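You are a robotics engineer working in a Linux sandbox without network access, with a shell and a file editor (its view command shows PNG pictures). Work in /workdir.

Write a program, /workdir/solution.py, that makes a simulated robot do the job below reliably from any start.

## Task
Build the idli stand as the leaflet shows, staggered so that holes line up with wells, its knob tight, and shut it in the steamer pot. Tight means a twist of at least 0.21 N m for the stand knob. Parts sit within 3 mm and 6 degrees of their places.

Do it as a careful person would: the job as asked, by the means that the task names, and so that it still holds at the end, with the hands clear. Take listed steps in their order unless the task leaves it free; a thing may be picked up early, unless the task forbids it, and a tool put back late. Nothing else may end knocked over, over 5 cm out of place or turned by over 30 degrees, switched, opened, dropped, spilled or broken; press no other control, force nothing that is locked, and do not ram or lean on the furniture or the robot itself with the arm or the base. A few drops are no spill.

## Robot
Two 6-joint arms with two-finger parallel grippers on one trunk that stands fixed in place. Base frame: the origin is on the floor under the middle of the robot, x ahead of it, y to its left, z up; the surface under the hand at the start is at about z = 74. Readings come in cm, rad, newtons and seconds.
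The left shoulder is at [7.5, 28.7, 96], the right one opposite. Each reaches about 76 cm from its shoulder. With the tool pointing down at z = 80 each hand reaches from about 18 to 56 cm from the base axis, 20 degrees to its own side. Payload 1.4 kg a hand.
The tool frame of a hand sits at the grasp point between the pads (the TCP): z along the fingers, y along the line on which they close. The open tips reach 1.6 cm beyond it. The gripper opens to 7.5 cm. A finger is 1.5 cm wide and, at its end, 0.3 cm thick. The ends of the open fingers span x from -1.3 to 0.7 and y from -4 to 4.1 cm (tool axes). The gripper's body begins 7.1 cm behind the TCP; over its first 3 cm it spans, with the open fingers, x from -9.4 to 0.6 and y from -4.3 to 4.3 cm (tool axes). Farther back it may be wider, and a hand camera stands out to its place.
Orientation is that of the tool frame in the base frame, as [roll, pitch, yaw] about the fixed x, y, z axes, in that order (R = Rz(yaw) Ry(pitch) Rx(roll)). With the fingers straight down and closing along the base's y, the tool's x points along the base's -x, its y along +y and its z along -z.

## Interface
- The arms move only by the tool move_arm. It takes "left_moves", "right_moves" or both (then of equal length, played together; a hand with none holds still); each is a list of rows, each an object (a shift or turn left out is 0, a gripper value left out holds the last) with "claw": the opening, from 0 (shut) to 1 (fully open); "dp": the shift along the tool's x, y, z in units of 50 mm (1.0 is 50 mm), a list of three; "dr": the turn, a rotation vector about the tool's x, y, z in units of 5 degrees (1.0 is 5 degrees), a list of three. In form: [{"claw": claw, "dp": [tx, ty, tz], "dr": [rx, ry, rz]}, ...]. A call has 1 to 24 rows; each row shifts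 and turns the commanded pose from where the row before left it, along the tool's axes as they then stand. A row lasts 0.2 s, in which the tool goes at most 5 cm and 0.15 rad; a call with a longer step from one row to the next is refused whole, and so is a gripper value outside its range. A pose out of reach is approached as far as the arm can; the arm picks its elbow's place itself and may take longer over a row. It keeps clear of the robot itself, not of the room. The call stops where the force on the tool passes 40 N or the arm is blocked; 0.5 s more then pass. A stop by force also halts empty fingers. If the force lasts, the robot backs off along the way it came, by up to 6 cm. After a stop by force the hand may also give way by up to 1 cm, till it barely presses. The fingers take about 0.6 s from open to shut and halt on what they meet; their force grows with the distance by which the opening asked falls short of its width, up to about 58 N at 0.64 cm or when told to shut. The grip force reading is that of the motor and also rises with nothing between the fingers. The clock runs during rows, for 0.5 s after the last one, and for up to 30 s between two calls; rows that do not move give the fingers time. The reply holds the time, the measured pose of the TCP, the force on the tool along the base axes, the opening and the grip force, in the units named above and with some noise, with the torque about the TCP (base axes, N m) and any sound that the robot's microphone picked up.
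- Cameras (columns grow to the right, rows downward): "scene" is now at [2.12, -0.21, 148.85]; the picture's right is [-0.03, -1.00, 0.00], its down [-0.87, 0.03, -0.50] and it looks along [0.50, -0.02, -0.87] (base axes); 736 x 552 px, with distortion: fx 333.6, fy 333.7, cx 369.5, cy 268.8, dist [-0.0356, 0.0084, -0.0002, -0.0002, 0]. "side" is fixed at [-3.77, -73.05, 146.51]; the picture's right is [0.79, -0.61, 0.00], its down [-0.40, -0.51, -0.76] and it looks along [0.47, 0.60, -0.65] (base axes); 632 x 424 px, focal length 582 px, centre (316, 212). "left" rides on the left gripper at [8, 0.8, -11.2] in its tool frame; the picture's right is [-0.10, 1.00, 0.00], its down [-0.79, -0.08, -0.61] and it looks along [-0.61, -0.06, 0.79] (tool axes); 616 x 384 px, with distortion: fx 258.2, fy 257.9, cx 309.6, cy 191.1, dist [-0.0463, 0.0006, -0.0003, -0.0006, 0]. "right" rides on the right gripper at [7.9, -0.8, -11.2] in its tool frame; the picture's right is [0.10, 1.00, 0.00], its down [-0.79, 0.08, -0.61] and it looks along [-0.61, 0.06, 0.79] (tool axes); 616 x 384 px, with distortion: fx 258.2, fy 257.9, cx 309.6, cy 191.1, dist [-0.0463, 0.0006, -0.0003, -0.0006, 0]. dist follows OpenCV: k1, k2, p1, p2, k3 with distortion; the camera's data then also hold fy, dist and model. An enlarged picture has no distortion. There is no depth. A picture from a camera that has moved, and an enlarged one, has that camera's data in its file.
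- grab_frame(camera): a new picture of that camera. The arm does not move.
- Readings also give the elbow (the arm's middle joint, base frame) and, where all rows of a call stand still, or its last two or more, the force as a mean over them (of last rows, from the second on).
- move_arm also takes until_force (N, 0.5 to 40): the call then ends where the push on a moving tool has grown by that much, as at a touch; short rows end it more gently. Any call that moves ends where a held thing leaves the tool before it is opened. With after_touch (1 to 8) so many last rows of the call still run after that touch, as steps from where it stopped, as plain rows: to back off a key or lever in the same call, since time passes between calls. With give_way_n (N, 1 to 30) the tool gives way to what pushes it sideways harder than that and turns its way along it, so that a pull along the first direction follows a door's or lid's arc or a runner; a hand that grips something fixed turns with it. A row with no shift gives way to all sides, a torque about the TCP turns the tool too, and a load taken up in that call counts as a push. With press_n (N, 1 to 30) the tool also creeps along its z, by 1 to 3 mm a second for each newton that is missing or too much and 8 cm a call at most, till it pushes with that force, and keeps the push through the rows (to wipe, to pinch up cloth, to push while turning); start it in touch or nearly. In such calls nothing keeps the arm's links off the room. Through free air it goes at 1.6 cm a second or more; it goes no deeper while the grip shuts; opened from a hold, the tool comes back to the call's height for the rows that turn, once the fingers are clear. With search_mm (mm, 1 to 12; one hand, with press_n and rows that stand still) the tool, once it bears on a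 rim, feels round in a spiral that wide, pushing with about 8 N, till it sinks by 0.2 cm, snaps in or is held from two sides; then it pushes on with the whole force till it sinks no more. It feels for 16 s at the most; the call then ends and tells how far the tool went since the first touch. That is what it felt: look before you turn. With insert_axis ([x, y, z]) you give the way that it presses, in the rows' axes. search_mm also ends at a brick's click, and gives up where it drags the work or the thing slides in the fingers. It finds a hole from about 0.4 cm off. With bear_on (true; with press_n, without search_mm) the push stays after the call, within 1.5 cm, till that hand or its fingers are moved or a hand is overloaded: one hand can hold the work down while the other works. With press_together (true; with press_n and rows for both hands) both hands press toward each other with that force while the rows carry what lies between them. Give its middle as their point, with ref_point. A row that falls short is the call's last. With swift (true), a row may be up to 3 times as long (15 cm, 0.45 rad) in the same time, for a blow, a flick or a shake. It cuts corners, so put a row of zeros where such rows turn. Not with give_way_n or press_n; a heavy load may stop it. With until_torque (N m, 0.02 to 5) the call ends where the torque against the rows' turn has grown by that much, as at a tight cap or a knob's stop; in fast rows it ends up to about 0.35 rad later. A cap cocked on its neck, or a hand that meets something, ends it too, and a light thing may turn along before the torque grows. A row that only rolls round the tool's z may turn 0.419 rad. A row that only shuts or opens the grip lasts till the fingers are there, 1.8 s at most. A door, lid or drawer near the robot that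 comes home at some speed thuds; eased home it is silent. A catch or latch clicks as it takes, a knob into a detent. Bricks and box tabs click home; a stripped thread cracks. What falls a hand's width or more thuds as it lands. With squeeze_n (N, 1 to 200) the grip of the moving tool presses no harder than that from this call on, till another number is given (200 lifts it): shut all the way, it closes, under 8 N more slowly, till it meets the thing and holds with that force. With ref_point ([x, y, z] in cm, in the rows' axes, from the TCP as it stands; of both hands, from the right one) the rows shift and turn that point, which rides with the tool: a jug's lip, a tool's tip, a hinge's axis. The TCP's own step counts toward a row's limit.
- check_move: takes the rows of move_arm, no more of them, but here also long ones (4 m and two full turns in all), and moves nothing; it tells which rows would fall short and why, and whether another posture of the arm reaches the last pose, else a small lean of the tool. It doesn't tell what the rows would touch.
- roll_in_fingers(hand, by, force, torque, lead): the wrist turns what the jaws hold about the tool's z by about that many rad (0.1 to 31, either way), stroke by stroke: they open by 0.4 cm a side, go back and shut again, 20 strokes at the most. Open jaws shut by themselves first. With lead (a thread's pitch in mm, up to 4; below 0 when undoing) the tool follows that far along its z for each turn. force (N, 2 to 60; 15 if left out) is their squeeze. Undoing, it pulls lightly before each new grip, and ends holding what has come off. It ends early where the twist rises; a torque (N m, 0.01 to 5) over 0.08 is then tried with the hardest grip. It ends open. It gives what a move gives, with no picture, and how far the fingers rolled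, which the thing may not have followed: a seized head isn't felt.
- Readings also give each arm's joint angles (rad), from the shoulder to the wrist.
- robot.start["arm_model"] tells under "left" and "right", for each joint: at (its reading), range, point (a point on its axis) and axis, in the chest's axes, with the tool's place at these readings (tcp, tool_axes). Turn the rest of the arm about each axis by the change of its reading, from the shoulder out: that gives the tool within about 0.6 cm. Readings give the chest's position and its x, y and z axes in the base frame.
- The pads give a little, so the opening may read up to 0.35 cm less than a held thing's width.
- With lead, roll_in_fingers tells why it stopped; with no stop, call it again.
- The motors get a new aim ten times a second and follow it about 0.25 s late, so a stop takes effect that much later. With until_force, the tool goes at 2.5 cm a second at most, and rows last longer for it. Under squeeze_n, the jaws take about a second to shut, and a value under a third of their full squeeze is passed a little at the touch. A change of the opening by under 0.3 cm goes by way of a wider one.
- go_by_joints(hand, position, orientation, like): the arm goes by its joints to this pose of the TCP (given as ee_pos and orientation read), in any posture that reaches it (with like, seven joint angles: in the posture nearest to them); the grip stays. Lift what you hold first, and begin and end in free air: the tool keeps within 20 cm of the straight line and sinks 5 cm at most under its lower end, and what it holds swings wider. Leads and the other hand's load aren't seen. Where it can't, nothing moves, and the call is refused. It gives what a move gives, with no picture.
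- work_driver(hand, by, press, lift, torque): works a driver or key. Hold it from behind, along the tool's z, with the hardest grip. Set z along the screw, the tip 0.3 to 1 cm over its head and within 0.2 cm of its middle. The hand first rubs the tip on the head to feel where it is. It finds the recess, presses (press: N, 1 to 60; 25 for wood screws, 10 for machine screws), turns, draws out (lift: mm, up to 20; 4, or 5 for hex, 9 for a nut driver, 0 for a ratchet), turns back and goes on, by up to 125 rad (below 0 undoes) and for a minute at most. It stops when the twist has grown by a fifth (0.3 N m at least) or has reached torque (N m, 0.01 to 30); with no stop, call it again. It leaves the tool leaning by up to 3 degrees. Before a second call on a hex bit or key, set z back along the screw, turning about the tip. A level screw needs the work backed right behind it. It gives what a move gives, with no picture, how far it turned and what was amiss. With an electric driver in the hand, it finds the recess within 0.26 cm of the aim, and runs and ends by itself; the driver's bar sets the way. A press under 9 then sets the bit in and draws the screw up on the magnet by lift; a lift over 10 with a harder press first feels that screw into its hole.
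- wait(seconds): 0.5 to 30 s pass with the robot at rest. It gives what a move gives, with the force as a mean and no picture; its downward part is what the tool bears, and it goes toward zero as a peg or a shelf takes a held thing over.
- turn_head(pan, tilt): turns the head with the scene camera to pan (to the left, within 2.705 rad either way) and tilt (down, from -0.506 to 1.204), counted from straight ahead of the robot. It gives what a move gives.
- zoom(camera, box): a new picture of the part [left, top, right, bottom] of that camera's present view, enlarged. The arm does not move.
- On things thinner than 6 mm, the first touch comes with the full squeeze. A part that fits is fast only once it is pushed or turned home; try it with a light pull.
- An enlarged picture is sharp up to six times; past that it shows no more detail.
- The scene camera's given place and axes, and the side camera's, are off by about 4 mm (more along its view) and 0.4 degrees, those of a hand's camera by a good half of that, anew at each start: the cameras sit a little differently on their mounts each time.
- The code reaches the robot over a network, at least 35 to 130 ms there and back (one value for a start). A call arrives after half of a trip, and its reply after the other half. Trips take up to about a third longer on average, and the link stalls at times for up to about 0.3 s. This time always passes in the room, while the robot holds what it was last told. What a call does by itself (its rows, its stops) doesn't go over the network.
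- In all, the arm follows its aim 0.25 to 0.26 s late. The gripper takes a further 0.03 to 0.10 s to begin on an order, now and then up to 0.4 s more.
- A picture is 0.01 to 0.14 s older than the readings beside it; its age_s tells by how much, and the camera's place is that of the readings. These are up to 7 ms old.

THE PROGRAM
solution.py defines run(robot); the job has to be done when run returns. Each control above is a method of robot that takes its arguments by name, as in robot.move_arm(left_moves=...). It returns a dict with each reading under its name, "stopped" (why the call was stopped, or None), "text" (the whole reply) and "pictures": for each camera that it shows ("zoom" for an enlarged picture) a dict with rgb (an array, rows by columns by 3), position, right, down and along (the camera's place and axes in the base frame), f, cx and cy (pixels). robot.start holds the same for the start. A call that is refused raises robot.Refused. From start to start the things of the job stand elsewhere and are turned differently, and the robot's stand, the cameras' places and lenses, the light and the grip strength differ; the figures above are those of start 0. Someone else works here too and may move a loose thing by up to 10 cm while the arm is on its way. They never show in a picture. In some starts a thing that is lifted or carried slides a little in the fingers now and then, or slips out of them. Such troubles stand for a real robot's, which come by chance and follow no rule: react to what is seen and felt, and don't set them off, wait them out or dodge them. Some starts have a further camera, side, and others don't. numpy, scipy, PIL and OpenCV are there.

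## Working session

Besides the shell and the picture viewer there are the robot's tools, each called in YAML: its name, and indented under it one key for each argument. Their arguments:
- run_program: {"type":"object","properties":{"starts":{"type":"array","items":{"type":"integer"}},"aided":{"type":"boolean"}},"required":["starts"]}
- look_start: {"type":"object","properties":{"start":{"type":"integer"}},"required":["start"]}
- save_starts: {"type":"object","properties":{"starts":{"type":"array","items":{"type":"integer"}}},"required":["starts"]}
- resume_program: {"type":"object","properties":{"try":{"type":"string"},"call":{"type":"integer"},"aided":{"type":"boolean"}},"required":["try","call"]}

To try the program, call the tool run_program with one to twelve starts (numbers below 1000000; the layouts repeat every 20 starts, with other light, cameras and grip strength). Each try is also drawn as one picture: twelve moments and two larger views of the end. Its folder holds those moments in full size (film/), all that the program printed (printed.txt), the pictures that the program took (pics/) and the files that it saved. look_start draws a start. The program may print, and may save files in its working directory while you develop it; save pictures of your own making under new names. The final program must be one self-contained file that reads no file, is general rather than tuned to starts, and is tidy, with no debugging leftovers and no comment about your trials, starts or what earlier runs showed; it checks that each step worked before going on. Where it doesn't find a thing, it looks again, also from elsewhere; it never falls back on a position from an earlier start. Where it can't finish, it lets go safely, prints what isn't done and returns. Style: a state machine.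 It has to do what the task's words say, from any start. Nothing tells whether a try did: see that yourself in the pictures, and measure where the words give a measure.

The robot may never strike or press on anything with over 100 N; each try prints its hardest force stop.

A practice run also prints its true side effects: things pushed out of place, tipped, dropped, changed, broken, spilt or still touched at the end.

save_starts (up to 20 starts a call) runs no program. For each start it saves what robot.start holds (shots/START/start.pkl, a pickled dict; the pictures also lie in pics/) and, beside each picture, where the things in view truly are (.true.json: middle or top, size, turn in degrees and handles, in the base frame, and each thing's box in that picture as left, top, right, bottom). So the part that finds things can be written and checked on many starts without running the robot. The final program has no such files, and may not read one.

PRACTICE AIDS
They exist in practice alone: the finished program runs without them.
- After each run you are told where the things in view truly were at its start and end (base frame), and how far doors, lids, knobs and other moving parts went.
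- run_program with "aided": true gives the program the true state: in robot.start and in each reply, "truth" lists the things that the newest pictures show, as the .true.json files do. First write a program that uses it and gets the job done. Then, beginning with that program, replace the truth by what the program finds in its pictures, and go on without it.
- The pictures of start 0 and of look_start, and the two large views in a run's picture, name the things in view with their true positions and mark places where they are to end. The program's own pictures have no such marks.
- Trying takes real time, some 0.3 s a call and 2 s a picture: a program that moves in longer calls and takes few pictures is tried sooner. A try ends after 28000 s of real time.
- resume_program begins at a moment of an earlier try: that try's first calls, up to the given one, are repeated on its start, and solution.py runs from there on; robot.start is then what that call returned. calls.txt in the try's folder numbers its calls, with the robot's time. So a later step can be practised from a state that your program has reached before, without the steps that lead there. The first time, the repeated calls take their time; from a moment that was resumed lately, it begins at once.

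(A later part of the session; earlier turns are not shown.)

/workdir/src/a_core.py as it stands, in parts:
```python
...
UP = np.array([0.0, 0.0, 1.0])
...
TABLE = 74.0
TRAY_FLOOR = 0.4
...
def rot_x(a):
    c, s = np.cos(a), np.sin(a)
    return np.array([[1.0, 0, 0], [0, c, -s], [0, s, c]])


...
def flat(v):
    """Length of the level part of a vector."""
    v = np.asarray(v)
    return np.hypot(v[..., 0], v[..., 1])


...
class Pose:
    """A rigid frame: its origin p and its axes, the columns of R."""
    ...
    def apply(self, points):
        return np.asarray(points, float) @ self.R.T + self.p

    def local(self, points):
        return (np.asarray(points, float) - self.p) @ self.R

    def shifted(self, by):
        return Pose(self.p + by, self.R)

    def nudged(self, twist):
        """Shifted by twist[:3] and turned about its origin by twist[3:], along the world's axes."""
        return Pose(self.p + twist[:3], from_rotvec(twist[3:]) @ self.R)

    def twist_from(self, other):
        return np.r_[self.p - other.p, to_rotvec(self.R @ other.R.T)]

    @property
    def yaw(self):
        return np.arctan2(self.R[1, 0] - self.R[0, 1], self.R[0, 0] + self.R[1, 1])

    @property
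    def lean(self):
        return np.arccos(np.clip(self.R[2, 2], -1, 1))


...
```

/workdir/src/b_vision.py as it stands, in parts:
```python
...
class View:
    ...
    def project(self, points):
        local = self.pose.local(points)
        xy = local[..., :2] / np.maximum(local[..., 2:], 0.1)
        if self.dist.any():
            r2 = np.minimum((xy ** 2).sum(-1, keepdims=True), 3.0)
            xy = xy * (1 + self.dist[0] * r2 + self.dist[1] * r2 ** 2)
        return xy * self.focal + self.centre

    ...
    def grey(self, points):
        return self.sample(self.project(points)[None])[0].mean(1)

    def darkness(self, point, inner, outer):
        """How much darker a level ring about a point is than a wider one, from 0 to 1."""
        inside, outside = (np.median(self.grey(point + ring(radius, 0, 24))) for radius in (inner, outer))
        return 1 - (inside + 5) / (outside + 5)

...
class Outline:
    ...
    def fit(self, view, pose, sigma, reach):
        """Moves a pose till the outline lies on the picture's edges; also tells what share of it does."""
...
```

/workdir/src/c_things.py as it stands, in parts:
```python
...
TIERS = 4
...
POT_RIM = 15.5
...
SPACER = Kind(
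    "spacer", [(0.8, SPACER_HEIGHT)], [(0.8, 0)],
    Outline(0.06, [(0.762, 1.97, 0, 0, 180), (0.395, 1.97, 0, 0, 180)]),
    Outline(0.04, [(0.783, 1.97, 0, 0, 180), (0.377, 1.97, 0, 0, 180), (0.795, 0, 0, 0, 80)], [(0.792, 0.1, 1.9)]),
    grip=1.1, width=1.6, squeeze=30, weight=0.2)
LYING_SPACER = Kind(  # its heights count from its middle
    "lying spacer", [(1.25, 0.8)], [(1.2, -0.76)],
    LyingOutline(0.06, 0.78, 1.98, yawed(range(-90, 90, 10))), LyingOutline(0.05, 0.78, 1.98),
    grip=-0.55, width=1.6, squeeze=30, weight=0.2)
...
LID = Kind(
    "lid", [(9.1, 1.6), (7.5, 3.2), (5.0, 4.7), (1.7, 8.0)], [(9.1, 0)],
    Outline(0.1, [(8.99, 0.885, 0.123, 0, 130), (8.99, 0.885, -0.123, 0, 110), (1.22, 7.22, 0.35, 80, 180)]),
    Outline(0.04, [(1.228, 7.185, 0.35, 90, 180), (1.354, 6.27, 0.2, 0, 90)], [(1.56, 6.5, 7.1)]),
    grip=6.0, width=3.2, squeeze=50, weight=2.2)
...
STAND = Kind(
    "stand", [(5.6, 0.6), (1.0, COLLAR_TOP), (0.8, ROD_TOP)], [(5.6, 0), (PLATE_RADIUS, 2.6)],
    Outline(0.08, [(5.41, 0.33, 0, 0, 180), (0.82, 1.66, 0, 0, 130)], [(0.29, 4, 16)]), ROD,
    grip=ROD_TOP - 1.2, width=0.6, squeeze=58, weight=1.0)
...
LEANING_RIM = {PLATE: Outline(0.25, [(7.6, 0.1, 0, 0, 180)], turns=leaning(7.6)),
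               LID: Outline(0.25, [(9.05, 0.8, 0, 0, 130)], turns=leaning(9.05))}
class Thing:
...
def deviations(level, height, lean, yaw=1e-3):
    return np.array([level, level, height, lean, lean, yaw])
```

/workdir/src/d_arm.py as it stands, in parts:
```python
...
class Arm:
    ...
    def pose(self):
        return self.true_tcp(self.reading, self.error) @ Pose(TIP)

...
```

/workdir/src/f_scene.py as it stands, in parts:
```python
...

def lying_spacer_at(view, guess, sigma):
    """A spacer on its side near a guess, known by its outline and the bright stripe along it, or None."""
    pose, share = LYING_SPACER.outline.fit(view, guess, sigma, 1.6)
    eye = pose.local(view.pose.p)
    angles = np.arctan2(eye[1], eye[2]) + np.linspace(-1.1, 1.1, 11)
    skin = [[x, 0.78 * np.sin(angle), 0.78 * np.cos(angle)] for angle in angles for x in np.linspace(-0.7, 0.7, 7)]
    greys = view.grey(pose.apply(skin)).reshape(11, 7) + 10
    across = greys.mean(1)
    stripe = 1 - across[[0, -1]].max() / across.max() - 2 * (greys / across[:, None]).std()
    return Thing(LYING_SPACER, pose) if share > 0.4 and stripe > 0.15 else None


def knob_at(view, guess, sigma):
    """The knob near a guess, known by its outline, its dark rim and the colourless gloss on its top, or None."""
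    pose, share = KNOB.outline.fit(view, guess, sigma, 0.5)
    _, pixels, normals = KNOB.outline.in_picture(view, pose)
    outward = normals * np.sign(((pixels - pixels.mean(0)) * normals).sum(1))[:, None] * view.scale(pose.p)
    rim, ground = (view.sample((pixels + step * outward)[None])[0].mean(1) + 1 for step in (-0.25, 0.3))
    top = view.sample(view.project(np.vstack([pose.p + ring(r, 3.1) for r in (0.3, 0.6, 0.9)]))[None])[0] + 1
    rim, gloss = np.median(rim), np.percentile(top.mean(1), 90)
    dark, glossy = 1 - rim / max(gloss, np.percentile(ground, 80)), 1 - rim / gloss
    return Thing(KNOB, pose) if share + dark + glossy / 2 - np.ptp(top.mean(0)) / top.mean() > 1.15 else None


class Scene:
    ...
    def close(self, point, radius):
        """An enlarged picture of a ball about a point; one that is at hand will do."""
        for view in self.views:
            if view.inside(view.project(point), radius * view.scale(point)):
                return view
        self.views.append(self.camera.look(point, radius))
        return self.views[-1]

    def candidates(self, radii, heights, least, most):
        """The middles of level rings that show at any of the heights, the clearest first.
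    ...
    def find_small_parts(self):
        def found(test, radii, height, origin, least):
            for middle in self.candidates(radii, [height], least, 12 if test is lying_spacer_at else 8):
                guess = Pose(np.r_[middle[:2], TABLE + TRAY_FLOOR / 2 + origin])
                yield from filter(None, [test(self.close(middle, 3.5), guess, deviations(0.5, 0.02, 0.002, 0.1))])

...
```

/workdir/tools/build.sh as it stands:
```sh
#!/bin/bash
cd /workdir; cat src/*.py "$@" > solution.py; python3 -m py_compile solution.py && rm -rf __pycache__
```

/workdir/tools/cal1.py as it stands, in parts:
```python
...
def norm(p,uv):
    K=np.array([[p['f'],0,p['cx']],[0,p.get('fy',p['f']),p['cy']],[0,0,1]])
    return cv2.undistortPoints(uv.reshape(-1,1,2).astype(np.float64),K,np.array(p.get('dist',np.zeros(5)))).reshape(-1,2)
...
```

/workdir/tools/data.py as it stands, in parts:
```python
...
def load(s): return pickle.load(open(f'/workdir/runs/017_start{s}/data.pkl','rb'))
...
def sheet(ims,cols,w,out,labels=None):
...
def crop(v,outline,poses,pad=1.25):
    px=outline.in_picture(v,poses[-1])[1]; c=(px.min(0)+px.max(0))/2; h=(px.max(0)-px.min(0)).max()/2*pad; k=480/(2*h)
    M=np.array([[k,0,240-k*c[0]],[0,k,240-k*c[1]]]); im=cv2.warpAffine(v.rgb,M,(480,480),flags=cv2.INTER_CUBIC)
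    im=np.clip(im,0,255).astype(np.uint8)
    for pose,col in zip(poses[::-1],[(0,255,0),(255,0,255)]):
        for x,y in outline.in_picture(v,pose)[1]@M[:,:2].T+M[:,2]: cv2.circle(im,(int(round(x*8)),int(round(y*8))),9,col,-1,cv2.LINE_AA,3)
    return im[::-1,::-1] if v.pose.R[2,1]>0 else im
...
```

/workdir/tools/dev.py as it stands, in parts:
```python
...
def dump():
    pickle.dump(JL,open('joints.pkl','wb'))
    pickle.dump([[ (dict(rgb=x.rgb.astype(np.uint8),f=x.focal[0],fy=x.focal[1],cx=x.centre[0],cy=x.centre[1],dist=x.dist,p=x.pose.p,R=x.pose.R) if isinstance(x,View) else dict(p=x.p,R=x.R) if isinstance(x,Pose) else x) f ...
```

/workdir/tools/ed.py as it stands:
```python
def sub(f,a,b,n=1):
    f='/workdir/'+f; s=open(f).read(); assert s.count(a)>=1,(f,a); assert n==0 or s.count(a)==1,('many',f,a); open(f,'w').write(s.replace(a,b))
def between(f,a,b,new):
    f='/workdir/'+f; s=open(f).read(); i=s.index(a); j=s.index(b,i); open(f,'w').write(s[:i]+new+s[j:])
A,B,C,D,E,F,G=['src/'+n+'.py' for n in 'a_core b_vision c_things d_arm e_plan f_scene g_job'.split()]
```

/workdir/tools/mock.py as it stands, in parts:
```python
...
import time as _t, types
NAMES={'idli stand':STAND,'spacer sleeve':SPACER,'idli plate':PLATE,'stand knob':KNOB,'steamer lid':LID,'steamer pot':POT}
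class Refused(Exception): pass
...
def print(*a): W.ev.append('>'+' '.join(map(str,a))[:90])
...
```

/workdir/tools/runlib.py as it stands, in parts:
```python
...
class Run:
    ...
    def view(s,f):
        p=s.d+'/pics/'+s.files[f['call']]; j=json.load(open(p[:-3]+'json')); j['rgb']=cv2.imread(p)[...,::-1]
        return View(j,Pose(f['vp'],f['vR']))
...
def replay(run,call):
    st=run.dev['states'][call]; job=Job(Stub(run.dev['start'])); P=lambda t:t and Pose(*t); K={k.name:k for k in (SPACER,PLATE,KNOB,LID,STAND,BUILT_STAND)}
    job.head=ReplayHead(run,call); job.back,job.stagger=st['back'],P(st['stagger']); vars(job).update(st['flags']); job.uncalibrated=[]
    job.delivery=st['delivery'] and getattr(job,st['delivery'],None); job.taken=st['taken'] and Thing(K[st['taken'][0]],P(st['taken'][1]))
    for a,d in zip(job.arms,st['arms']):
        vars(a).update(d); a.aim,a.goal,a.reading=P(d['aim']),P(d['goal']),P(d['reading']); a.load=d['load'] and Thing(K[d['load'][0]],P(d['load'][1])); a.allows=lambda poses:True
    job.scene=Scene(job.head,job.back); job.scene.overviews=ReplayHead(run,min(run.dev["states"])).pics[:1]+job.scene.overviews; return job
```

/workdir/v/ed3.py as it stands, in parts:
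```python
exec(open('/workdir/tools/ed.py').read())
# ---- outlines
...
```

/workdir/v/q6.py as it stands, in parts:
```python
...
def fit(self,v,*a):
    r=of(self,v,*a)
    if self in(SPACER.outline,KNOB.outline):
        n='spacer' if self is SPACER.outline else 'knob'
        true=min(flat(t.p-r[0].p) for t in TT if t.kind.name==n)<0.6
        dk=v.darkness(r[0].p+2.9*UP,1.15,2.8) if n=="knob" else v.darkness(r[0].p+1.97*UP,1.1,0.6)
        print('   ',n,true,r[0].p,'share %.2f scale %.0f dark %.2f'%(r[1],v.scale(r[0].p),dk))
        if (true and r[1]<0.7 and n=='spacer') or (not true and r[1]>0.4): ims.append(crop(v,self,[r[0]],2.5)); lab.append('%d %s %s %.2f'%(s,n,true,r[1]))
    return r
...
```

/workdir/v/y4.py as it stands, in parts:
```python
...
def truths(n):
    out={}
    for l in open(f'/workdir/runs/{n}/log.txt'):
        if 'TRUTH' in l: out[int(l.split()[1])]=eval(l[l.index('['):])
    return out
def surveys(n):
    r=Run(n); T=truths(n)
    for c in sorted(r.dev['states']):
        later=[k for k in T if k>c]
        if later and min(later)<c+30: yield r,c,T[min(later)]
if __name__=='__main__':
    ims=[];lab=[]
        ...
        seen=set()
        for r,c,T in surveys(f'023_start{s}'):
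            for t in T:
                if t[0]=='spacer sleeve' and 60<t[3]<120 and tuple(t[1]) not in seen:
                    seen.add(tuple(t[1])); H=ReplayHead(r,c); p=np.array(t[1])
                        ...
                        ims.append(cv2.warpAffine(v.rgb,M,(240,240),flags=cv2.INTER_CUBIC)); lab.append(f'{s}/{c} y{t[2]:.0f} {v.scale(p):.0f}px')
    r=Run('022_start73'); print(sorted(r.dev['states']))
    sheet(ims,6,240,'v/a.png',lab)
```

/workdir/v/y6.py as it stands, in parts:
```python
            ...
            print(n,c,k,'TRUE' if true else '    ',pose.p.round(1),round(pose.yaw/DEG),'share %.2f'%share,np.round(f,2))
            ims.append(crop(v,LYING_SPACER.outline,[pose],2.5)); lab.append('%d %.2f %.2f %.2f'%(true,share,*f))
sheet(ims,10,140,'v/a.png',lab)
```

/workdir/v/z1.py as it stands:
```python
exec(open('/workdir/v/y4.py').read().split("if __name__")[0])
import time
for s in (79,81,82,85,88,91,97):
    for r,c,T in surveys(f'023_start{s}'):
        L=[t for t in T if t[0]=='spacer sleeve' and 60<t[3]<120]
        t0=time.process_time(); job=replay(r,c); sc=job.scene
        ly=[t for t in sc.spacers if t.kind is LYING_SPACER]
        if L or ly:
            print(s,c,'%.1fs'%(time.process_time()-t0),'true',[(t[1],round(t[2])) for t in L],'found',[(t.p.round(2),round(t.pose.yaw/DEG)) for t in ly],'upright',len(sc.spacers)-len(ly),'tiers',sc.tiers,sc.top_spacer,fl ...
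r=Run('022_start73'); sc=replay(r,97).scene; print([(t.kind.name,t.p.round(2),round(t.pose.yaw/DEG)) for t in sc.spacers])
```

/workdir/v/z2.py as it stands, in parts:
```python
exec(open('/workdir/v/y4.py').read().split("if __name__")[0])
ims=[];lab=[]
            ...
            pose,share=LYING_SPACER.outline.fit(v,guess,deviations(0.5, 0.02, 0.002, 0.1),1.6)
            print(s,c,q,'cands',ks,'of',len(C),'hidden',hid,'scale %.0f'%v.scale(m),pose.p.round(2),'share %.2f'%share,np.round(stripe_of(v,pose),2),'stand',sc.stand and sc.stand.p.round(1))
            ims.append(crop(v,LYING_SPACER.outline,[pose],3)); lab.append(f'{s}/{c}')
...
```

View /workdir/v/a.png

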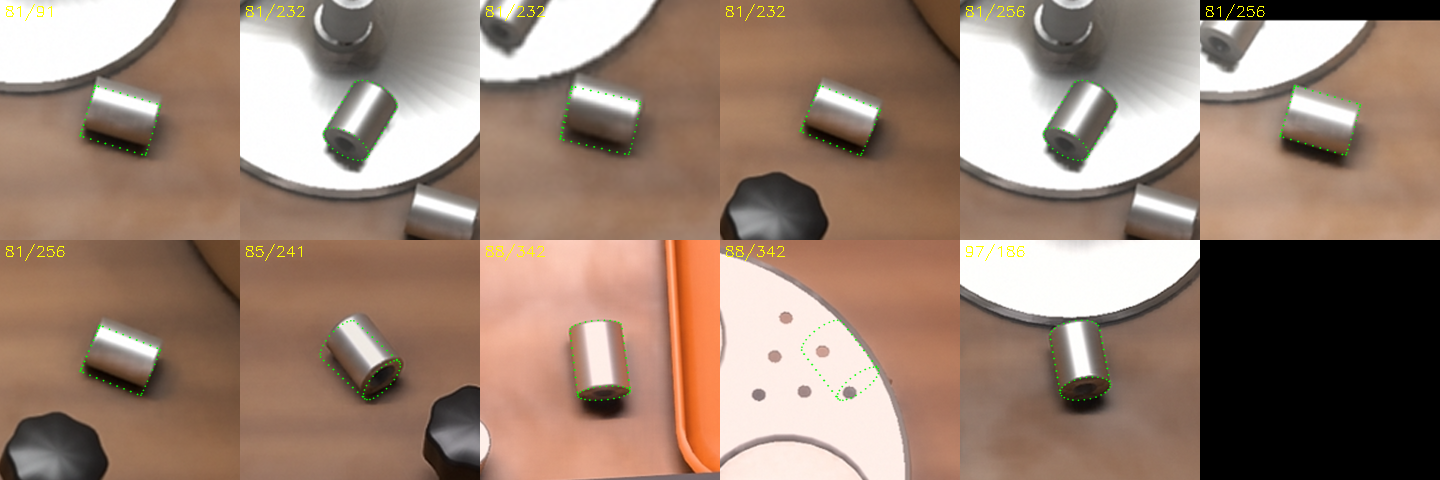

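```bash
cd /workdir && cat > v/z3.py <<'EOF'
exec(open('/workdir/v/y4.py').read().split("if __name__")[0])
def feats(view,pose):
    eye = pose.local(view.pose.p); a=np.arctan2(eye[1], eye[2]); side=np.array([0,np.cos(a),-np.sin(a)])
    g=view.grey(pose.apply([x*np.array([1,0,0])+s*side for s in np.linspace(-1.1,1.1,23) for x in np.linspace(-.7,.7,7)])).reshape(23,7)+10
    across=g.mean(1); k=4+np.argmax(across[4:-4]); 
    ridge=1-max(across[max(k-7,0):k].min(),across[k:k+8].min())/across[k]
    ends=view.grey(pose.apply([x*np.array([1,0,0])+(k-11)*.1*side for x in (-1.6,1.6)]))+10
    return ridge,(g/across[:,None])[3:-3].std(),1-ends.min()/across[k],(k-11)*.1
rows=[]
cases=[(f'023_start{s}',r,c,[np.array(t[1]) for t in T if t[0]=='spacer sleeve' and 60<t[3]<120]) for s in (79,81,82,85,88,91,97) for r,c,T in list(surveys(f'023_start{s}'))[::2]]
r=Run('022_start73'); cases.append(('022_start73',r,97,[]))
for n in sys.argv[1:]:
    r=Run(n); cases+=[(n,r,c,[]) for c in sorted(r.dev['states'])[::4]]
for n,r,c,L in cases:
    sc=replay(r,c).scene; sc.spacers=[t for t in sc.spacers if t.kind is SPACER]
    for k,m in enumerate(sc.candidates([0.8, 0.95, 1.1], [0.9], 0.28, 16)):
        v=sc.close(m,3.5); pose,share=LYING_SPACER.outline.fit(v,Pose(np.r_[m[:2],74.96]),deviations(0.5, 0.02, 0.002, 0.1),1.6)
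        true=any(flat(pose.p-q)<1.2 for q in L); f=feats(v,pose)
        rows.append((n,c,k,true,pose.p,share,f,crop(v,LYING_SPACER.outline,[pose],3)[::3,::3].copy()))
pickle.dump(rows,open('v/z3.pkl','wb'))
for r in rows:
    if r[3] or (r[5]>.35 and r[6][0]-2*r[6][1]>0.0): print(r[0],r[1],r[2],'TRUE' if r[3] else '    ',r[4].round(1),'share %.2f'%r[5],np.round(r[6],2))
print(len(rows))
EOF
time python3 v/z3.py 022_start63 022_start64 022_start65 022_start66 022_start67 022_start76
```

```text
023_start79 66 8      [ 30.8 -30.8  75. ] share 0.35 [ 0.09  0.02  0.46 -0.6 ]
023_start79 66 10      [30.1  4.  75. ] share 0.39 [0.44 0.09 0.55 0.4 ]
023_start79 108 2      [22.2 35.7 75. ] share 0.45 [0.03 0.01 0.43 0.2 ]
023_start79 108 8      [ 30.7 -30.8  75. ] share 0.36 [ 0.1   0.01  0.41 -0.6 ]
023_start79 108 11      [30.1  4.  75. ] share 0.39 [0.44 0.09 0.54 0.4 ]
023_start79 138 8      [ 30.7 -30.8  75. ] share 0.36 [ 0.1   0.01  0.42 -0.6 ]
023_start79 138 11      [30.1  4.  75. ] share 0.38 [0.44 0.09 0.43 0.5 ]
023_start79 168 2      [22.2 35.6 75. ] share 0.43 [0.03 0.01 0.43 0.2 ]
023_start79 168 8      [ 30.8 -30.8  75. ] share 0.36 [ 0.1   0.02  0.45 -0.6 ]
023_start79 168 11      [30.1  4.  75. ] share 0.38 [0.44 0.09 0.55 0.4 ]
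023_start79 198 2      [22.2 35.6 75. ] share 0.42 [0.02 0.01 0.44 0.2 ]
023_start79 198 9      [ 30.7 -30.8  75. ] share 0.36 [ 0.1   0.01  0.41 -0.6 ]
023_start79 198 12      [30.1  4.  75. ] share 0.39 [0.44 0.09 0.54 0.4 ]
023_start81 65 4      [55.2 -1.7 75. ] share 0.39 [ 0.03  0.01  0.26 -0.2 ]
023_start81 65 5      [ 20.5 -33.8  75. ] share 0.35 [ 0.07  0.03  0.26 -0.3 ]
023_start81 65 12      [ 37.2 -38.9  75. ] share 0.54 [ 0.11  0.04  0.19 -0.4 ]
023_start81 125 3 TRUE [ 37.9 -15.6  75. ] share 0.61 [ 0.56  0.06  0.72 -0.5 ]
023_start81 125 5      [55.2 -1.7 75. ] share 0.38 [ 0.04  0.01  0.27 -0.2 ]
023_start81 182 1 TRUE [ 37.9 -15.6  75. ] share 0.58 [ 0.5   0.06  0.62 -0.6 ]
023_start81 182 13 TRUE [ 41.7 -13.7  75. ] share 0.81 [0.51 0.14 0.46 0.1 ]
023_start81 232 1 TRUE [ 42.6 -24.8  75. ] share 0.72 [ 0.53  0.06  0.6  -0.6 ]
023_start81 232 2 TRUE [ 37.9 -15.6  75. ] share 0.53 [ 0.53  0.11  0.61 -0.6 ]
023_start81 232 14 TRUE [ 41.7 -13.7  75. ] share 0.85 [0.51 0.14 0.48 0.2 ]
023_start81 232 15 TRUE [ 41.7 -13.6  75. ] share 0.82 [0.42 0.12 0.39 0.2 ]
023_start82 63 4      [55.4 -1.3 75. ] share 0.41 [0.04 0.01 0.19 0.  ]
023_start82 63 5      [ 35. -37.  75.] share 0.49 [0.08 0.01 0.01 0.2 ]
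023_start82 63 9      [ 35.  -36.7  75. ] share 0.43 [0.07 0.02 0.07 0.5 ]
023_start82 121 5      [55.4 -1.3 75. ] share 0.41 [ 0.03  0.01  0.25 -0.2 ]
023_start82 121 6      [ 35.  -37.1  75. ] share 0.49 [0.08 0.02 0.   0.2 ]
023_start82 121 10      [ 35.  -36.7  75. ] share 0.41 [0.07 0.02 0.04 0.4 ]
023_start82 174 4      [55.5 -1.2 75. ] share 0.39 [ 0.03  0.01  0.29 -0.2 ]
023_start82 174 5      [ 35.  -36.9  75. ] share 0.50 [0.08 0.01 0.01 0.2 ]
023_start82 174 11      [ 35.  -35.9  75. ] share 0.39 [ 0.06  0.02  0.07 -0.7 ]
023_start82 226 4      [55.5 -1.3 75. ] share 0.36 [0.04 0.01 0.21 0.  ]
023_start82 226 6      [ 35.  -36.9  75. ] share 0.50 [0.08 0.01 0.01 0.2 ]
023_start82 226 12      [ 35.  -36.7  75. ] share 0.41 [0.07 0.01 0.02 0.5 ]
023_start85 66 7      [29.1 42.9 75. ] share 0.42 [0.08 0.03 0.25 0.6 ]
023_start85 66 14      [ 25.4 -60.8  75. ] share 0.36 [0.06 0.02 0.07 0.4 ]
023_start85 186 9      [29.1 42.9 75. ] share 0.38 [0.09 0.02 0.45 0.6 ]
023_start85 186 14      [ 25.4 -60.8  75. ] share 0.38 [0.05 0.02 0.07 0.4 ]
023_start85 241 2 TRUE [51.6 -8.3 75. ] share 0.42 [ 0.48  0.23  0.67 -0.3 ]
023_start85 241 8      [29.1 42.9 75. ] share 0.39 [0.09 0.03 0.32 0.6 ]
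023_start88 69 6      [19.6 40.4 75. ] share 0.59 [0.09 0.02 0.3  0.4 ]
023_start88 132 6      [19.6 40.4 75. ] share 0.62 [0.09 0.02 0.29 0.4 ]
023_start88 198 5      [ 22.5 -68.8  75. ] share 0.46 [0.1  0.03 0.15 0.3 ]
023_start88 198 6      [19.6 40.4 75. ] share 0.61 [0.09 0.02 0.31 0.4 ]
023_start88 255 1 TRUE [ 22.3 -12.8  75. ] share 0.84 [0.45 0.03 0.86 0.  ]
023_start88 255 4      [19.6  5.8 75. ] share 0.55 [ 0.07  0.03  0.18 -0.5 ]
023_start88 255 8      [ 19.7 -13.3  75. ] share 0.38 [ 0.04  0.02  0.63 -0.7 ]
023_start88 314 0 TRUE [ 22.3 -12.8  75. ] share 0.85 [ 0.42  0.03  0.87 -0.1 ]
023_start88 314 6      [31.  -8.4 75. ] share 0.38 [0.16 0.06 0.26 0.1 ]
023_start88 314 7      [ 19.7 -13.4  75. ] share 0.36 [ 0.04  0.02  0.62 -0.7 ]
023_start88 314 8      [ 22.4 -68.7  75. ] share 0.51 [0.09 0.04 0.14 0.3 ]
023_start88 314 11      [ 20.  -30.2  75. ] share 0.35 [ 0.02  0.01  0.53 -0.5 ]
023_start91 66 1      [50.8  2.9 75. ] share 0.39 [0.03 0.01 0.17 0.2 ]
023_start91 66 4      [19.7 35.7 75. ] share 0.36 [0.09 0.01 0.42 0.3 ]
023_start91 127 2      [50.8  2.9 75. ] share 0.39 [0.03 0.01 0.21 0.2 ]
023_start91 127 5      [ 28.1 -32.1  75. ] share 0.36 [ 0.1   0.02  0.5  -0.6 ]
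023_start91 127 6      [19.7 35.7 75. ] share 0.35 [0.09 0.01 0.42 0.3 ]
023_start91 127 8      [ 17.3 -61.4  75. ] share 0.35 [ 0.03  0.01  0.04 -0.4 ]
023_start91 184 0      [ 36.2 -18.1  75. ] share 0.57 [ 0.4   0.18  0.68 -0.1 ]
023_start91 184 14      [ 28.1 -32.1  75. ] share 0.38 [ 0.09  0.02  0.54 -0.6 ]
023_start91 229 0      [ 36.2 -18.1  75. ] share 0.58 [ 0.41  0.18  0.67 -0.1 ]
023_start91 279 0      [ 36.2 -18.1  75. ] share 0.55 [ 0.4   0.18  0.67 -0.1 ]
023_start91 279 13      [ 28.1 -32.1  75. ] share 0.36 [ 0.1   0.02  0.52 -0.6 ]
023_start97 67 9      [ 20.7 -40.5  75. ] share 0.39 [ 0.17  0.08  0.11 -0.7 ]
023_start97 67 11      [20.4  8.8 75. ] share 0.64 [ 0.13  0.06  0.04 -0.4 ]
023_start97 129 11      [ 20.7 -40.5  75. ] share 0.45 [ 0.18  0.08  0.08 -0.7 ]
023_start97 186 6      [31.5 34.1 75. ] share 0.38 [0.05 0.02 0.44 0.6 ]
023_start97 186 9 TRUE [ 39.6 -10.8  75. ] share 0.80 [0.6 0.2 0.9 0. ]
023_start97 186 10      [ 20.7 -40.5  75. ] share 0.39 [ 0.17  0.08  0.08 -0.7 ]
023_start97 244 9 TRUE [ 39.6 -10.8  75. ] share 0.81 [0.55 0.19 0.89 0.1 ]
023_start97 244 11      [ 20.7 -40.5  75. ] share 0.43 [ 0.18  0.08  0.08 -0.7 ]
023_start97 244 12      [61.   1.7 75. ] share 0.41 [0.04 0.01 0.06 0.1 ]
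022_start73 97 1      [ 40.3 -43.5  75. ] share 0.55 [ 0.47  0.05  0.56 -0.5 ]
022_start63 68 11      [ 23.6 -26.7  75. ] share 0.43 [0.09 0.03 0.04 0.5 ]
022_start63 188 6      [37.7  4.2 75. ] share 0.49 [0.44 0.22 0.48 0.2 ]
022_start63 188 13      [ 23.6 -26.7  75. ] share 0.39 [0.08 0.04 0.04 0.5 ]
022_start63 319 1      [22.3 -3.9 75. ] share 0.54 [0.1  0.03 0.3  0.3 ]
022_start63 319 5      [ 33.5 -39.6  75. ] share 0.58 [ 0.45  0.04  0.66 -0.5 ]
022_start63 319 10      [ 23.6 -26.7  75. ] share 0.39 [0.07 0.04 0.04 0.5 ]
022_start63 319 11      [28.1 19.1 75. ] share 0.51 [ 0.04  0.01  0.02 -0.5 ]
022_start63 481 0      [22.3 -3.7 75. ] share 0.70 [0.16 0.05 0.26 0.2 ]
022_start63 481 10      [ 23.6 -26.7  75. ] share 0.38 [0.1  0.04 0.04 0.4 ]
022_start63 481 14      [19.4 28.9 75. ] share 0.46 [0.21 0.09 0.39 0.1 ]
022_start63 831 0      [22.3 -3.7 75. ] share 0.69 [0.11 0.05 0.3  0.3 ]
022_start63 831 6      [ 23.6 -26.7  75. ] share 0.42 [0.08 0.04 0.04 0.5 ]
022_start64 195 2      [24.3 37.8 75. ] share 0.38 [0.03 0.01 0.38 0.3 ]
022_start64 336 4      [40.7  4.1 75. ] share 0.47 [0.39 0.14 0.05 0.1 ]
022_start64 336 5      [24.3 37.8 75. ] share 0.38 [0.02 0.01 0.4  0.2 ]
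022_start64 336 7      [55.3 38.3 75. ] share 0.35 [0.04 0.02 0.2  0.2 ]
022_start64 336 10      [ 33.  -25.7  75. ] share 0.38 [ 0.06  0.01  0.45 -0.6 ]
022_start65 70 4      [20.8 29.7 75. ] share 0.54 [ 0.14  0.03  0.21 -0.1 ]
022_start65 70 6      [ 35.5 -24.1  75. ] share 0.35 [ 0.08  0.02  0.48 -0.6 ]
022_start65 70 8      [16.7 52.6 75. ] share 0.59 [0.13 0.03 0.17 0.4 ]
022_start65 70 9      [28.6 43.4 75. ] share 0.41 [0.1  0.03 0.19 0.6 ]
022_start65 231 10      [28.7 43.3 75. ] share 0.42 [0.11 0.02 0.36 0.6 ]
022_start65 421 0      [20.8 29.7 75. ] share 0.57 [ 0.15  0.03  0.21 -0.1 ]
022_start65 421 9      [28.7 43.4 75. ] share 0.38 [0.11 0.02 0.37 0.6 ]
022_start65 618 0      [20.9 29.7 75. ] share 0.58 [ 0.14  0.03  0.18 -0.1 ]
022_start65 775 7      [ 26.6 -63.5  75. ] share 0.41 [ 0.03  0.01  0.1  -0.7 ]
022_start66 64 8      [58.3 -1.5 75. ] share 0.39 [0.03 0.01 0.17 0.1 ]
022_start66 64 14      [ 22.3 -43.7  75. ] share 0.43 [ 0.1   0.03  0.7  -0.7 ]
022_start66 194 12      [25.1  6.7 75. ] share 0.53 [0.1  0.05 0.04 0.5 ]
022_start66 194 13      [ 22.3 -43.7  75. ] share 0.47 [ 0.11  0.03  0.71 -0.7 ]
022_start66 316 11      [30.  32.1 75. ] share 0.38 [0.04 0.02 0.34 0.5 ]
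022_start66 506 9      [30.1 32.1 75. ] share 0.39 [0.04 0.02 0.34 0.5 ]
022_start66 506 15      [ 29.9 -35.9  75. ] share 0.39 [ 0.05  0.02  0.26 -0.5 ]
022_start67 63 2      [20.7 29.5 75. ] share 0.47 [ 0.07  0.03  0.44 -0.3 ]
022_start67 63 11      [ 22.7 -28.7  75. ] share 0.39 [0.09 0.03 0.66 0.6 ]
022_start67 63 12      [59.1 10.9 75. ] share 0.42 [ 0.03  0.01  0.22 -0.2 ]
022_start67 191 2      [20.7 29.7 75. ] share 0.50 [ 0.09  0.02  0.39 -0.4 ]
022_start67 191 8      [28.  41.9 75. ] share 0.42 [0.07 0.03 0.25 0.6 ]
022_start67 191 9      [ 37.5 -25.2  75. ] share 0.35 [ 0.05  0.01  0.42 -0.6 ]
022_start67 191 12      [ 22.7 -28.7  75. ] share 0.45 [0.1  0.03 0.66 0.6 ]
022_start67 191 13      [15.3 53.4 75. ] share 0.35 [ 0.27  0.08  0.16 -0.5 ]
022_start67 307 1      [20.8 29.7 75. ] share 0.51 [ 0.09  0.03  0.35 -0.4 ]
022_start67 307 9      [ 22.6 -28.7  75. ] share 0.42 [0.1  0.03 0.65 0.7 ]
022_start76 66 4      [22.5 56.5 75. ] share 0.64 [0.7  0.26 0.63 0.5 ]
022_start76 66 8      [ 38.  -20.2  75. ] share 0.38 [ 0.04  0.01  0.4  -0.6 ]
022_start76 66 10      [25.5 21.9 75. ] share 0.54 [ 0.13  0.02  0.07 -0.4 ]
022_start76 66 11      [59.4 15.8 75. ] share 0.46 [0.04 0.01 0.19 0.  ]
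022_start76 66 15      [27.6 46.3 75. ] share 0.39 [0.02 0.01 0.38 0.5 ]
022_start76 183 4      [22.5 56.5 75. ] share 0.65 [0.69 0.26 0.55 0.5 ]
022_start76 183 5      [22.5 56.5 75. ] share 0.66 [0.69 0.27 0.6  0.4 ]
022_start76 183 13      [27.6 46.3 75. ] share 0.39 [0.03 0.01 0.37 0.5 ]
022_start76 325 2      [22.5 56.5 75. ] share 0.64 [0.7  0.26 0.67 0.4 ]
022_start76 325 4      [59.  47.6 75. ] share 0.35 [0.08 0.03 0.42 0.5 ]
022_start76 325 9      [27.6 46.3 75. ] share 0.41 [0.02 0.01 0.38 0.5 ]
022_start76 433 1      [22.5 56.5 75. ] share 0.65 [0.7  0.27 0.62 0.5 ]
022_start76 433 3      [59.  47.6 75. ] share 0.38 [0.08 0.03 0.42 0.5 ]
022_start76 433 12      [60.  16.1 75. ] share 0.41 [0.08 0.03 0.32 0.6 ]
022_start76 433 15      [64.7 -8.6 75. ] share 0.61 [0.09 0.03 0.03 0.  ]
022_start76 615 5      [20.6 55.9 75. ] share 0.50 [0.39 0.14 0.47 0.7 ]
912
real	2m57.472s
user	2m59.227s
sys	0m3.321s
```

```bash
cd /workdir && cat > v/z4.py <<'EOF'
exec(open('/workdir/tools/runlib.py').read())
rows=pickle.load(open('v/z3.pkl','rb')); ims=[];lab=[];seen=set()
for r in rows:
    key=(r[0],*np.round(r[4][:2]/2))
    if r[5]>.33 and r[6][0]>0.3 and key not in seen:
        seen.add(key); ims.append(r[7]); lab.append('%s %d'%(r[0][-2:],r[3])); print(r[0],r[1],r[2],r[3],r[4].round(1),round(r[5],2),np.round(r[6],2))
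sheet(ims,9,160,'v/a.png',lab)
EOF
python3 v/z4.py
```

```text
023_start79 66 10 False [30.1  4.  75. ] 0.39 [0.44 0.09 0.55 0.4 ]
023_start81 125 3 True [ 37.9 -15.6  75. ] 0.61 [ 0.56  0.06  0.72 -0.5 ]
023_start81 182 13 True [ 41.7 -13.7  75. ] 0.81 [0.51 0.14 0.46 0.1 ]
023_start81 232 1 True [ 42.6 -24.8  75. ] 0.72 [ 0.53  0.06  0.6  -0.6 ]
023_start85 241 2 True [51.6 -8.3 75. ] 0.42 [ 0.48  0.23  0.67 -0.3 ]
023_start88 255 1 True [ 22.3 -12.8  75. ] 0.84 [0.45 0.03 0.86 0.  ]
023_start91 184 0 False [ 36.2 -18.1  75. ] 0.57 [ 0.4   0.18  0.68 -0.1 ]
023_start97 186 9 True [ 39.6 -10.8  75. ] 0.8 [0.6 0.2 0.9 0. ]
023_start97 244 5 False [ 47.6 -11.2  75. ] 0.45 [0.3  0.31 0.59 0.5 ]
022_start73 97 1 False [ 40.3 -43.5  75. ] 0.55 [ 0.47  0.05  0.56 -0.5 ]
022_start63 188 6 False [37.7  4.2 75. ] 0.49 [0.44 0.22 0.48 0.2 ]
022_start63 319 5 False [ 33.5 -39.6  75. ] 0.58 [ 0.45  0.04  0.66 -0.5 ]
022_start64 70 5 False [18.2 51.6 75. ] 0.49 [0.31 0.31 0.33 0.4 ]
022_start64 336 4 False [40.7  4.1 75. ] 0.47 [0.39 0.14 0.05 0.1 ]
022_start65 618 10 False [20.7 52.  75. ] 0.57 [0.39 0.35 0.08 0.6 ]
022_start65 618 14 False [20.9 53.4 75. ] 0.5 [ 0.35  0.22  0.63 -0.7 ]
022_start76 66 4 False [22.5 56.5 75. ] 0.64 [0.7  0.26 0.63 0.5 ]
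022_start76 615 5 False [20.6 55.9 75. ] 0.5 [0.39 0.14 0.47 0.7 ]
```

View /workdir/v/a.png

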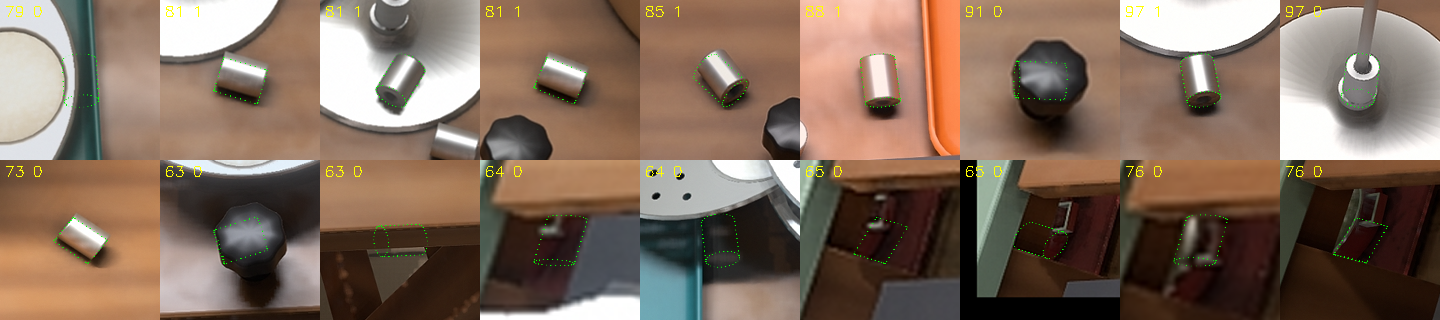

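```bash
cd /workdir && cat > v/ed4.py <<'EOF'
exec(open('/workdir/tools/ed.py').read())
between(F,'def lying_spacer_at','def knob_at','''def lying_spacer_at(view, guess, sigma):
    """A spacer on its side near a guess, known by its outline and the bright stripe along it, or None.

    The outline may catch on the shadow, so the stripe tells where its axis lies.
    """
    pose, share = LYING_SPACER.outline.fit(view, guess, sigma, 1.6)
    eye = pose.local(view.pose.p)
    slant, offsets = np.arctan2(eye[1], eye[2]), np.linspace(-1.1, 1.1, 23)

    def across(places):
        return np.mean([view.grey(pose.apply([x, 0, 0] + np.outer(offsets, rot_x(-slant)[:, 1]))) for x in places], 0)

    greys, beyond = across(np.linspace(-0.7, 0.7, 7)), np.minimum(across([-1.6]), across([1.6]))
    peak = 4 + np.argmax(greys[4:-4])
    ground = max(greys[max(peak - 7, 0):peak].min(), greys[peak:peak + 8].min(), beyond[peak])
    shift = offsets[peak] + 0.78 * np.sin(slant / 2)
    found = share > 0.38 and greys[peak] > max(160, 1.45 * ground)
    return Thing(LYING_SPACER, pose.shifted(shift * pose.R[:, 1])) if found else None


''')
sub(F,'12 if test is lying_spacer_at else 8','16 if test is lying_spacer_at else 8')
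EOF
python3 v/ed4.py && tools/build.sh && cat tools/lib.py && time python3 v/z1.py
```

```text
import sys,pickle,glob,json,numpy as np
exec(''.join(open(f).read() for f in sorted(glob.glob('/workdir/src/*.py'))))
np.set_printoptions(precision=2,suppress=True,linewidth=200)
79 66 3.5s true [] found [(array([30.08,  4.33, 74.96]), 2)] upright 3 tiers 0 False
81 91 2.3s true [([38.4, -16.2, 74.7], 159)] found [(array([ 38.29, -15.78,  74.96]), 68)] upright 3 tiers 0 False
81 125 2.4s true [([38.4, -16.2, 74.7], 159)] found [(array([ 38.21, -15.75,  74.96]), 68)] upright 2 tiers 0 True
81 155 2.1s true [([38.4, -16.2, 74.7], 159)] found [(array([ 38.23, -15.75,  74.96]), 68)] upright 2 tiers 0 True
81 182 2.9s true [([41.7, -14.0, 75.2], -125), ([38.4, -16.2, 74.7], 159)] found [(array([ 38.33, -15.79,  74.96]), 68), (array([ 41.74, -13.62,  74.97]), -34)] upright 1 tiers 0 True
81 209 2.5s true [([41.7, -14.0, 75.2], -125), ([38.4, -16.2, 74.7], 159)] found [(array([ 38.26, -15.74,  74.96]), 75), (array([ 41.74, -13.62,  74.96]), -34)] upright 1 tiers 0 True
81 232 2.6s true [([41.7, -14.0, 75.2], -125), ([38.4, -16.2, 74.7], 159), ([43.1, -25.5, 74.7], -28)] found [(array([ 42.93, -24.99,  74.96]), 61), (array([ 38.25, -15.74,  74.96]), 73), (array([ 41.8 , -13.54,  74.97]), -34)] upright 0 tiers 0 True
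81 256 2.6s true [([41.7, -14.0, 75.2], -125), ([38.4, -16.2, 74.7], 159), ([43.1, -25.5, 74.7], -28)] found [(array([ 42.93, -24.99,  74.96]), 61), (array([ 38.19, -15.75,  74.96]), 69), (array([ 41.75, -13.62,  74.97]), -34)] upright 0 tiers 0 True
85 241 2.1s true [([52.0, -8.3, 74.7], 119)] found [(array([51.64, -8.41, 74.96]), 38)] upright 2 tiers 0 True
85 269 2.1s true [([52.0, -8.3, 74.7], 119)] found [(array([51.73, -8.59, 74.96]), 37)] upright 2 tiers 0 True
88 228 1.9s true [([22.3, -12.9, 74.7], -90)] found [(array([ 22.34, -12.74,  74.96]), 0)] upright 2 tiers 1 False
88 255 2.2s true [([22.3, -12.9, 74.7], -90)] found [(array([ 22.34, -12.74,  74.96]), 0)] upright 2 tiers 0 False
88 284 2.5s true [([22.3, -12.9, 74.7], -90)] found [(array([ 22.34, -12.74,  74.96]), 0)] upright 2 tiers 0 False
88 314 2.5s true [([22.3, -12.9, 74.7], -90), ([43.0, -14.0, 74.7], -40)] found [(array([ 22.34, -12.84,  74.96]), 0)] upright 1 tiers 0 False
88 342 2.3s true [([22.3, -12.9, 74.7], -90), ([43.0, -14.0, 74.7], -40)] found [(array([ 22.34, -12.74,  74.96]), 0)] upright 1 tiers 0 False
97 129 2.6s true [] found [(array([ 47.93, -10.76,  74.96]), -10)] upright 2 tiers 0 True
97 158 2.2s true [] found [(array([ 47.94, -10.77,  74.96]), -11)] upright 2 tiers 0 True
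97 186 2.8s true [([40.0, -10.9, 74.7], 94)] found [(array([ 39.6 , -10.72,  74.96]), 4)] upright 1 tiers 0 True
97 215 2.5s true [([40.0, -10.9, 74.7], 94)] found [(array([ 39.6 , -10.72,  74.96]), 4)] upright 2 tiers 0 True
97 244 2.2s true [([40.0, -10.9, 74.7], 94)] found [(array([ 47.76, -10.72,  74.96]), -13)] upright 2 tiers 0 True
97 272 2.8s true [([40.0, -10.9, 74.7], 94)] found [(array([ 39.59, -10.61,  74.96]), 4)] upright 2 tiers 0 True
[('spacer', array([ 61.03, -10.51,  74.2 ]), 10), ('spacer', array([38.32, -9.97, 74.2 ]), 0), ('spacer', array([33.77, -4.42, 74.2 ]), 0), ('lying spacer', array([ 40.5 , -43.63,  74.96]), 43)]
real	2m9.502s
user	2m9.340s
sys	0m2.903s
```

```bash
cd /workdir && cat > v/ed5.py <<'EOF'
exec(open('/workdir/tools/ed.py').read())
sub(F,'np.minimum(across([-1.6]), across([1.6]))','across([-1.4, 1.4])')
between(F,'        def found(test, radii','    @property\n    def things','''        def found(test, radii, height, origin, least, most):
            for middle in self.candidates(radii, [height], least, most):
                guess = Pose(np.r_[middle[:2], TABLE + TRAY_FLOOR / 2 + origin])
                part = test(self.close(middle, 3.5), guess, deviations(0.5, 0.02, 0.002, 0.1))
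                if part and all(flat(part.p - thing.p) > (2.4 if thing.kind is STAND else 1.3) for thing in self.things):
                    yield part

        if not (self.knob or self.top_knob):
            self.knob = next(found(knob_at, [1.45], 2.9, 0, 0.4, 8), None)
        for spacers in (found(spacer_at, [0.77, 0.39], 1.9, 0, 0.5, 8),
                        found(lying_spacer_at, [0.8, 0.95, 1.1], 0.9, 0.76, 0.28, 16)):
            for spacer in itertools.islice(spacers, max(TIERS - self.tiers - self.top_spacer - len(self.spacers), 0)):
                self.spacers.append(spacer)

''')
EOF
python3 v/ed5.py && tools/build.sh && (python3 v/z1.py > v/z1.out 2>&1 &) ; cat > v/z5.py <<'EOF'
exec(open('/workdir/v/y4.py').read().split("if __name__")[0])
import time
ims=[];lab=[]
for s,c,p,drop in [(91,303,[44.3,-38.1,93.2],[43.4,-38.5]),(97,272,[42.9,-48.3,83.1],[42.1,-48.6]),(81,256,[26.7,-59.3,77.8],[41.6,-45.4])]:
    r=Run(f'023_start{s}'); c=min(r.dev['states'],key=lambda k:abs(k-c)); job=replay(r,c); sc=job.scene; H=job.head; p=np.array(p)
    T=truths(f'023_start{s}'); print([t for t in T[min(k for k in T if k>c)] if t[0]=='steamer lid'], 'pot',sc.pot and sc.pot.p, 'lid',sc.lid and sc.lid.p)
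    v=max(H.pics[1:4],key=lambda v:min(*v.project(p),*(v.size-v.project(p))))
    leads=[]
    for height, span in [(0.4, 14),(POT_RIM - 1, 7)]:
        middle = np.r_[drop, TABLE + height]
        leads += [LEANING_RIM[LID].fit(v, Pose(middle + [x, y, 0]), deviations(5, 0.5, 0.15), 4.5) for x, y in itertools.product(range(-span, span + 1, 7), repeat=2)]
    leads.sort(key=lambda l:-l[1]); last=[]
    for pose,sh in leads:
        if any(np.linalg.norm(pose.p-q.p)<1 and pose.R[:,2]@q.R[:,2]>.98 for q in last): continue
        last.append(pose)
        if len(last)>5: break
        q,share=LID.outline.fit(v,pose,deviations(.4,.3,.04),.8)
        print('  ',pose.p,pose.R[:,2],'%.2f'%sh,'-> %.2f'%share,q.p,'dark %.2f'%v.darkness(q.apply(7*UP),1,3))
        ims.append(crop(v,LID.outline,[q],1.7)); lab.append('%.2f %.2f'%(sh,share))
sheet(ims,5,280,'v/a.png',lab)
EOF
python3 v/z5.py
```

```text
[('steamer lid', [44.3, -38.1, 93.2], -20.0, 11)] pot [ 45.06 -36.49  74.  ] lid None
   [ 51.62 -20.28  81.39] [0.81 0.04 0.58] 0.91 -> 0.94 [ 51.39 -20.18  81.54] dark -0.20
   [ 27.07 -25.29  82.16] [0.92 0.07 0.38] 0.80 -> 0.56 [ 26.93 -25.39  82.5 ] dark 0.04
   [ 42.81 -36.67  91.09] [0.17 0.23 0.96] 0.80 -> 0.50 [ 42.83 -36.91  90.79] dark 0.31
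   [ 55.29 -42.41  75.85] [-0.14  0.05  0.99] 0.78 -> 0.34 [ 55.61 -43.02  75.23] dark -0.25
   [ 28.53 -34.17  82.42] [ 0.85 -0.28  0.45] 0.74 -> 0.58 [ 28.47 -34.05  82.64] dark 0.37
[('steamer lid', [42.9, -48.3, 83.1], -67.0, 56)] pot [ 54.49 -36.75  73.99] lid None
   [ 50.   -65.29  80.8 ] [-0.   -0.72  0.7 ] 1.00 -> 0.52 [ 49.95 -65.31  80.83] dark 0.00
   [ 56.39 -65.29  80.81] [ 0.   -0.72  0.7 ] 1.00 -> 0.53 [ 56.36 -65.33  80.82] dark -0.02
   [ 36.6  -51.53  94.94] [-0.   -0.72  0.7 ] 1.00 -> 0.40 [ 36.56 -51.58  94.95] dark 0.00
   [ 41.47 -51.63  94.84] [-0.   -0.72  0.7 ] 1.00 -> 0.52 [ 41.63 -51.63  94.89] dark -0.15
   [ 44.51 -65.26  80.85] [-0.   -0.72  0.7 ] 0.85 -> 0.45 [ 44.34 -65.33  80.83] dark 0.00
[('steamer lid', [26.7, -59.3, 77.8], -22.0, 142)] pot [ 49.62 -36.45  74.  ] lid None
   [ 40.9  -51.33  94.87] [ 0.   -0.72  0.7 ] 1.00 -> 0.53 [ 40.85 -51.4   94.84] dark 0.00
   [ 49.62 -36.42  88.3 ] [ 0.03 -0.03  1.  ] 0.87 -> 0.58 [ 49.79 -36.59  88.4 ] dark -0.02
   [ 25.48 -59.06  79.68] [-0.57 -0.23  0.79] 0.85 -> 0.46 [ 25.39 -58.76  80.24] dark 0.24
   [ 31.28 -27.78  82.38] [0.91 0.05 0.42] 0.85 -> 0.71 [ 31.41 -28.4   81.84] dark 0.13
   [ 31.76 -36.86  81.78] [0.91 0.05 0.42] 0.83 -> 0.56 [ 31.6  -36.53  81.66] dark 0.34
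```

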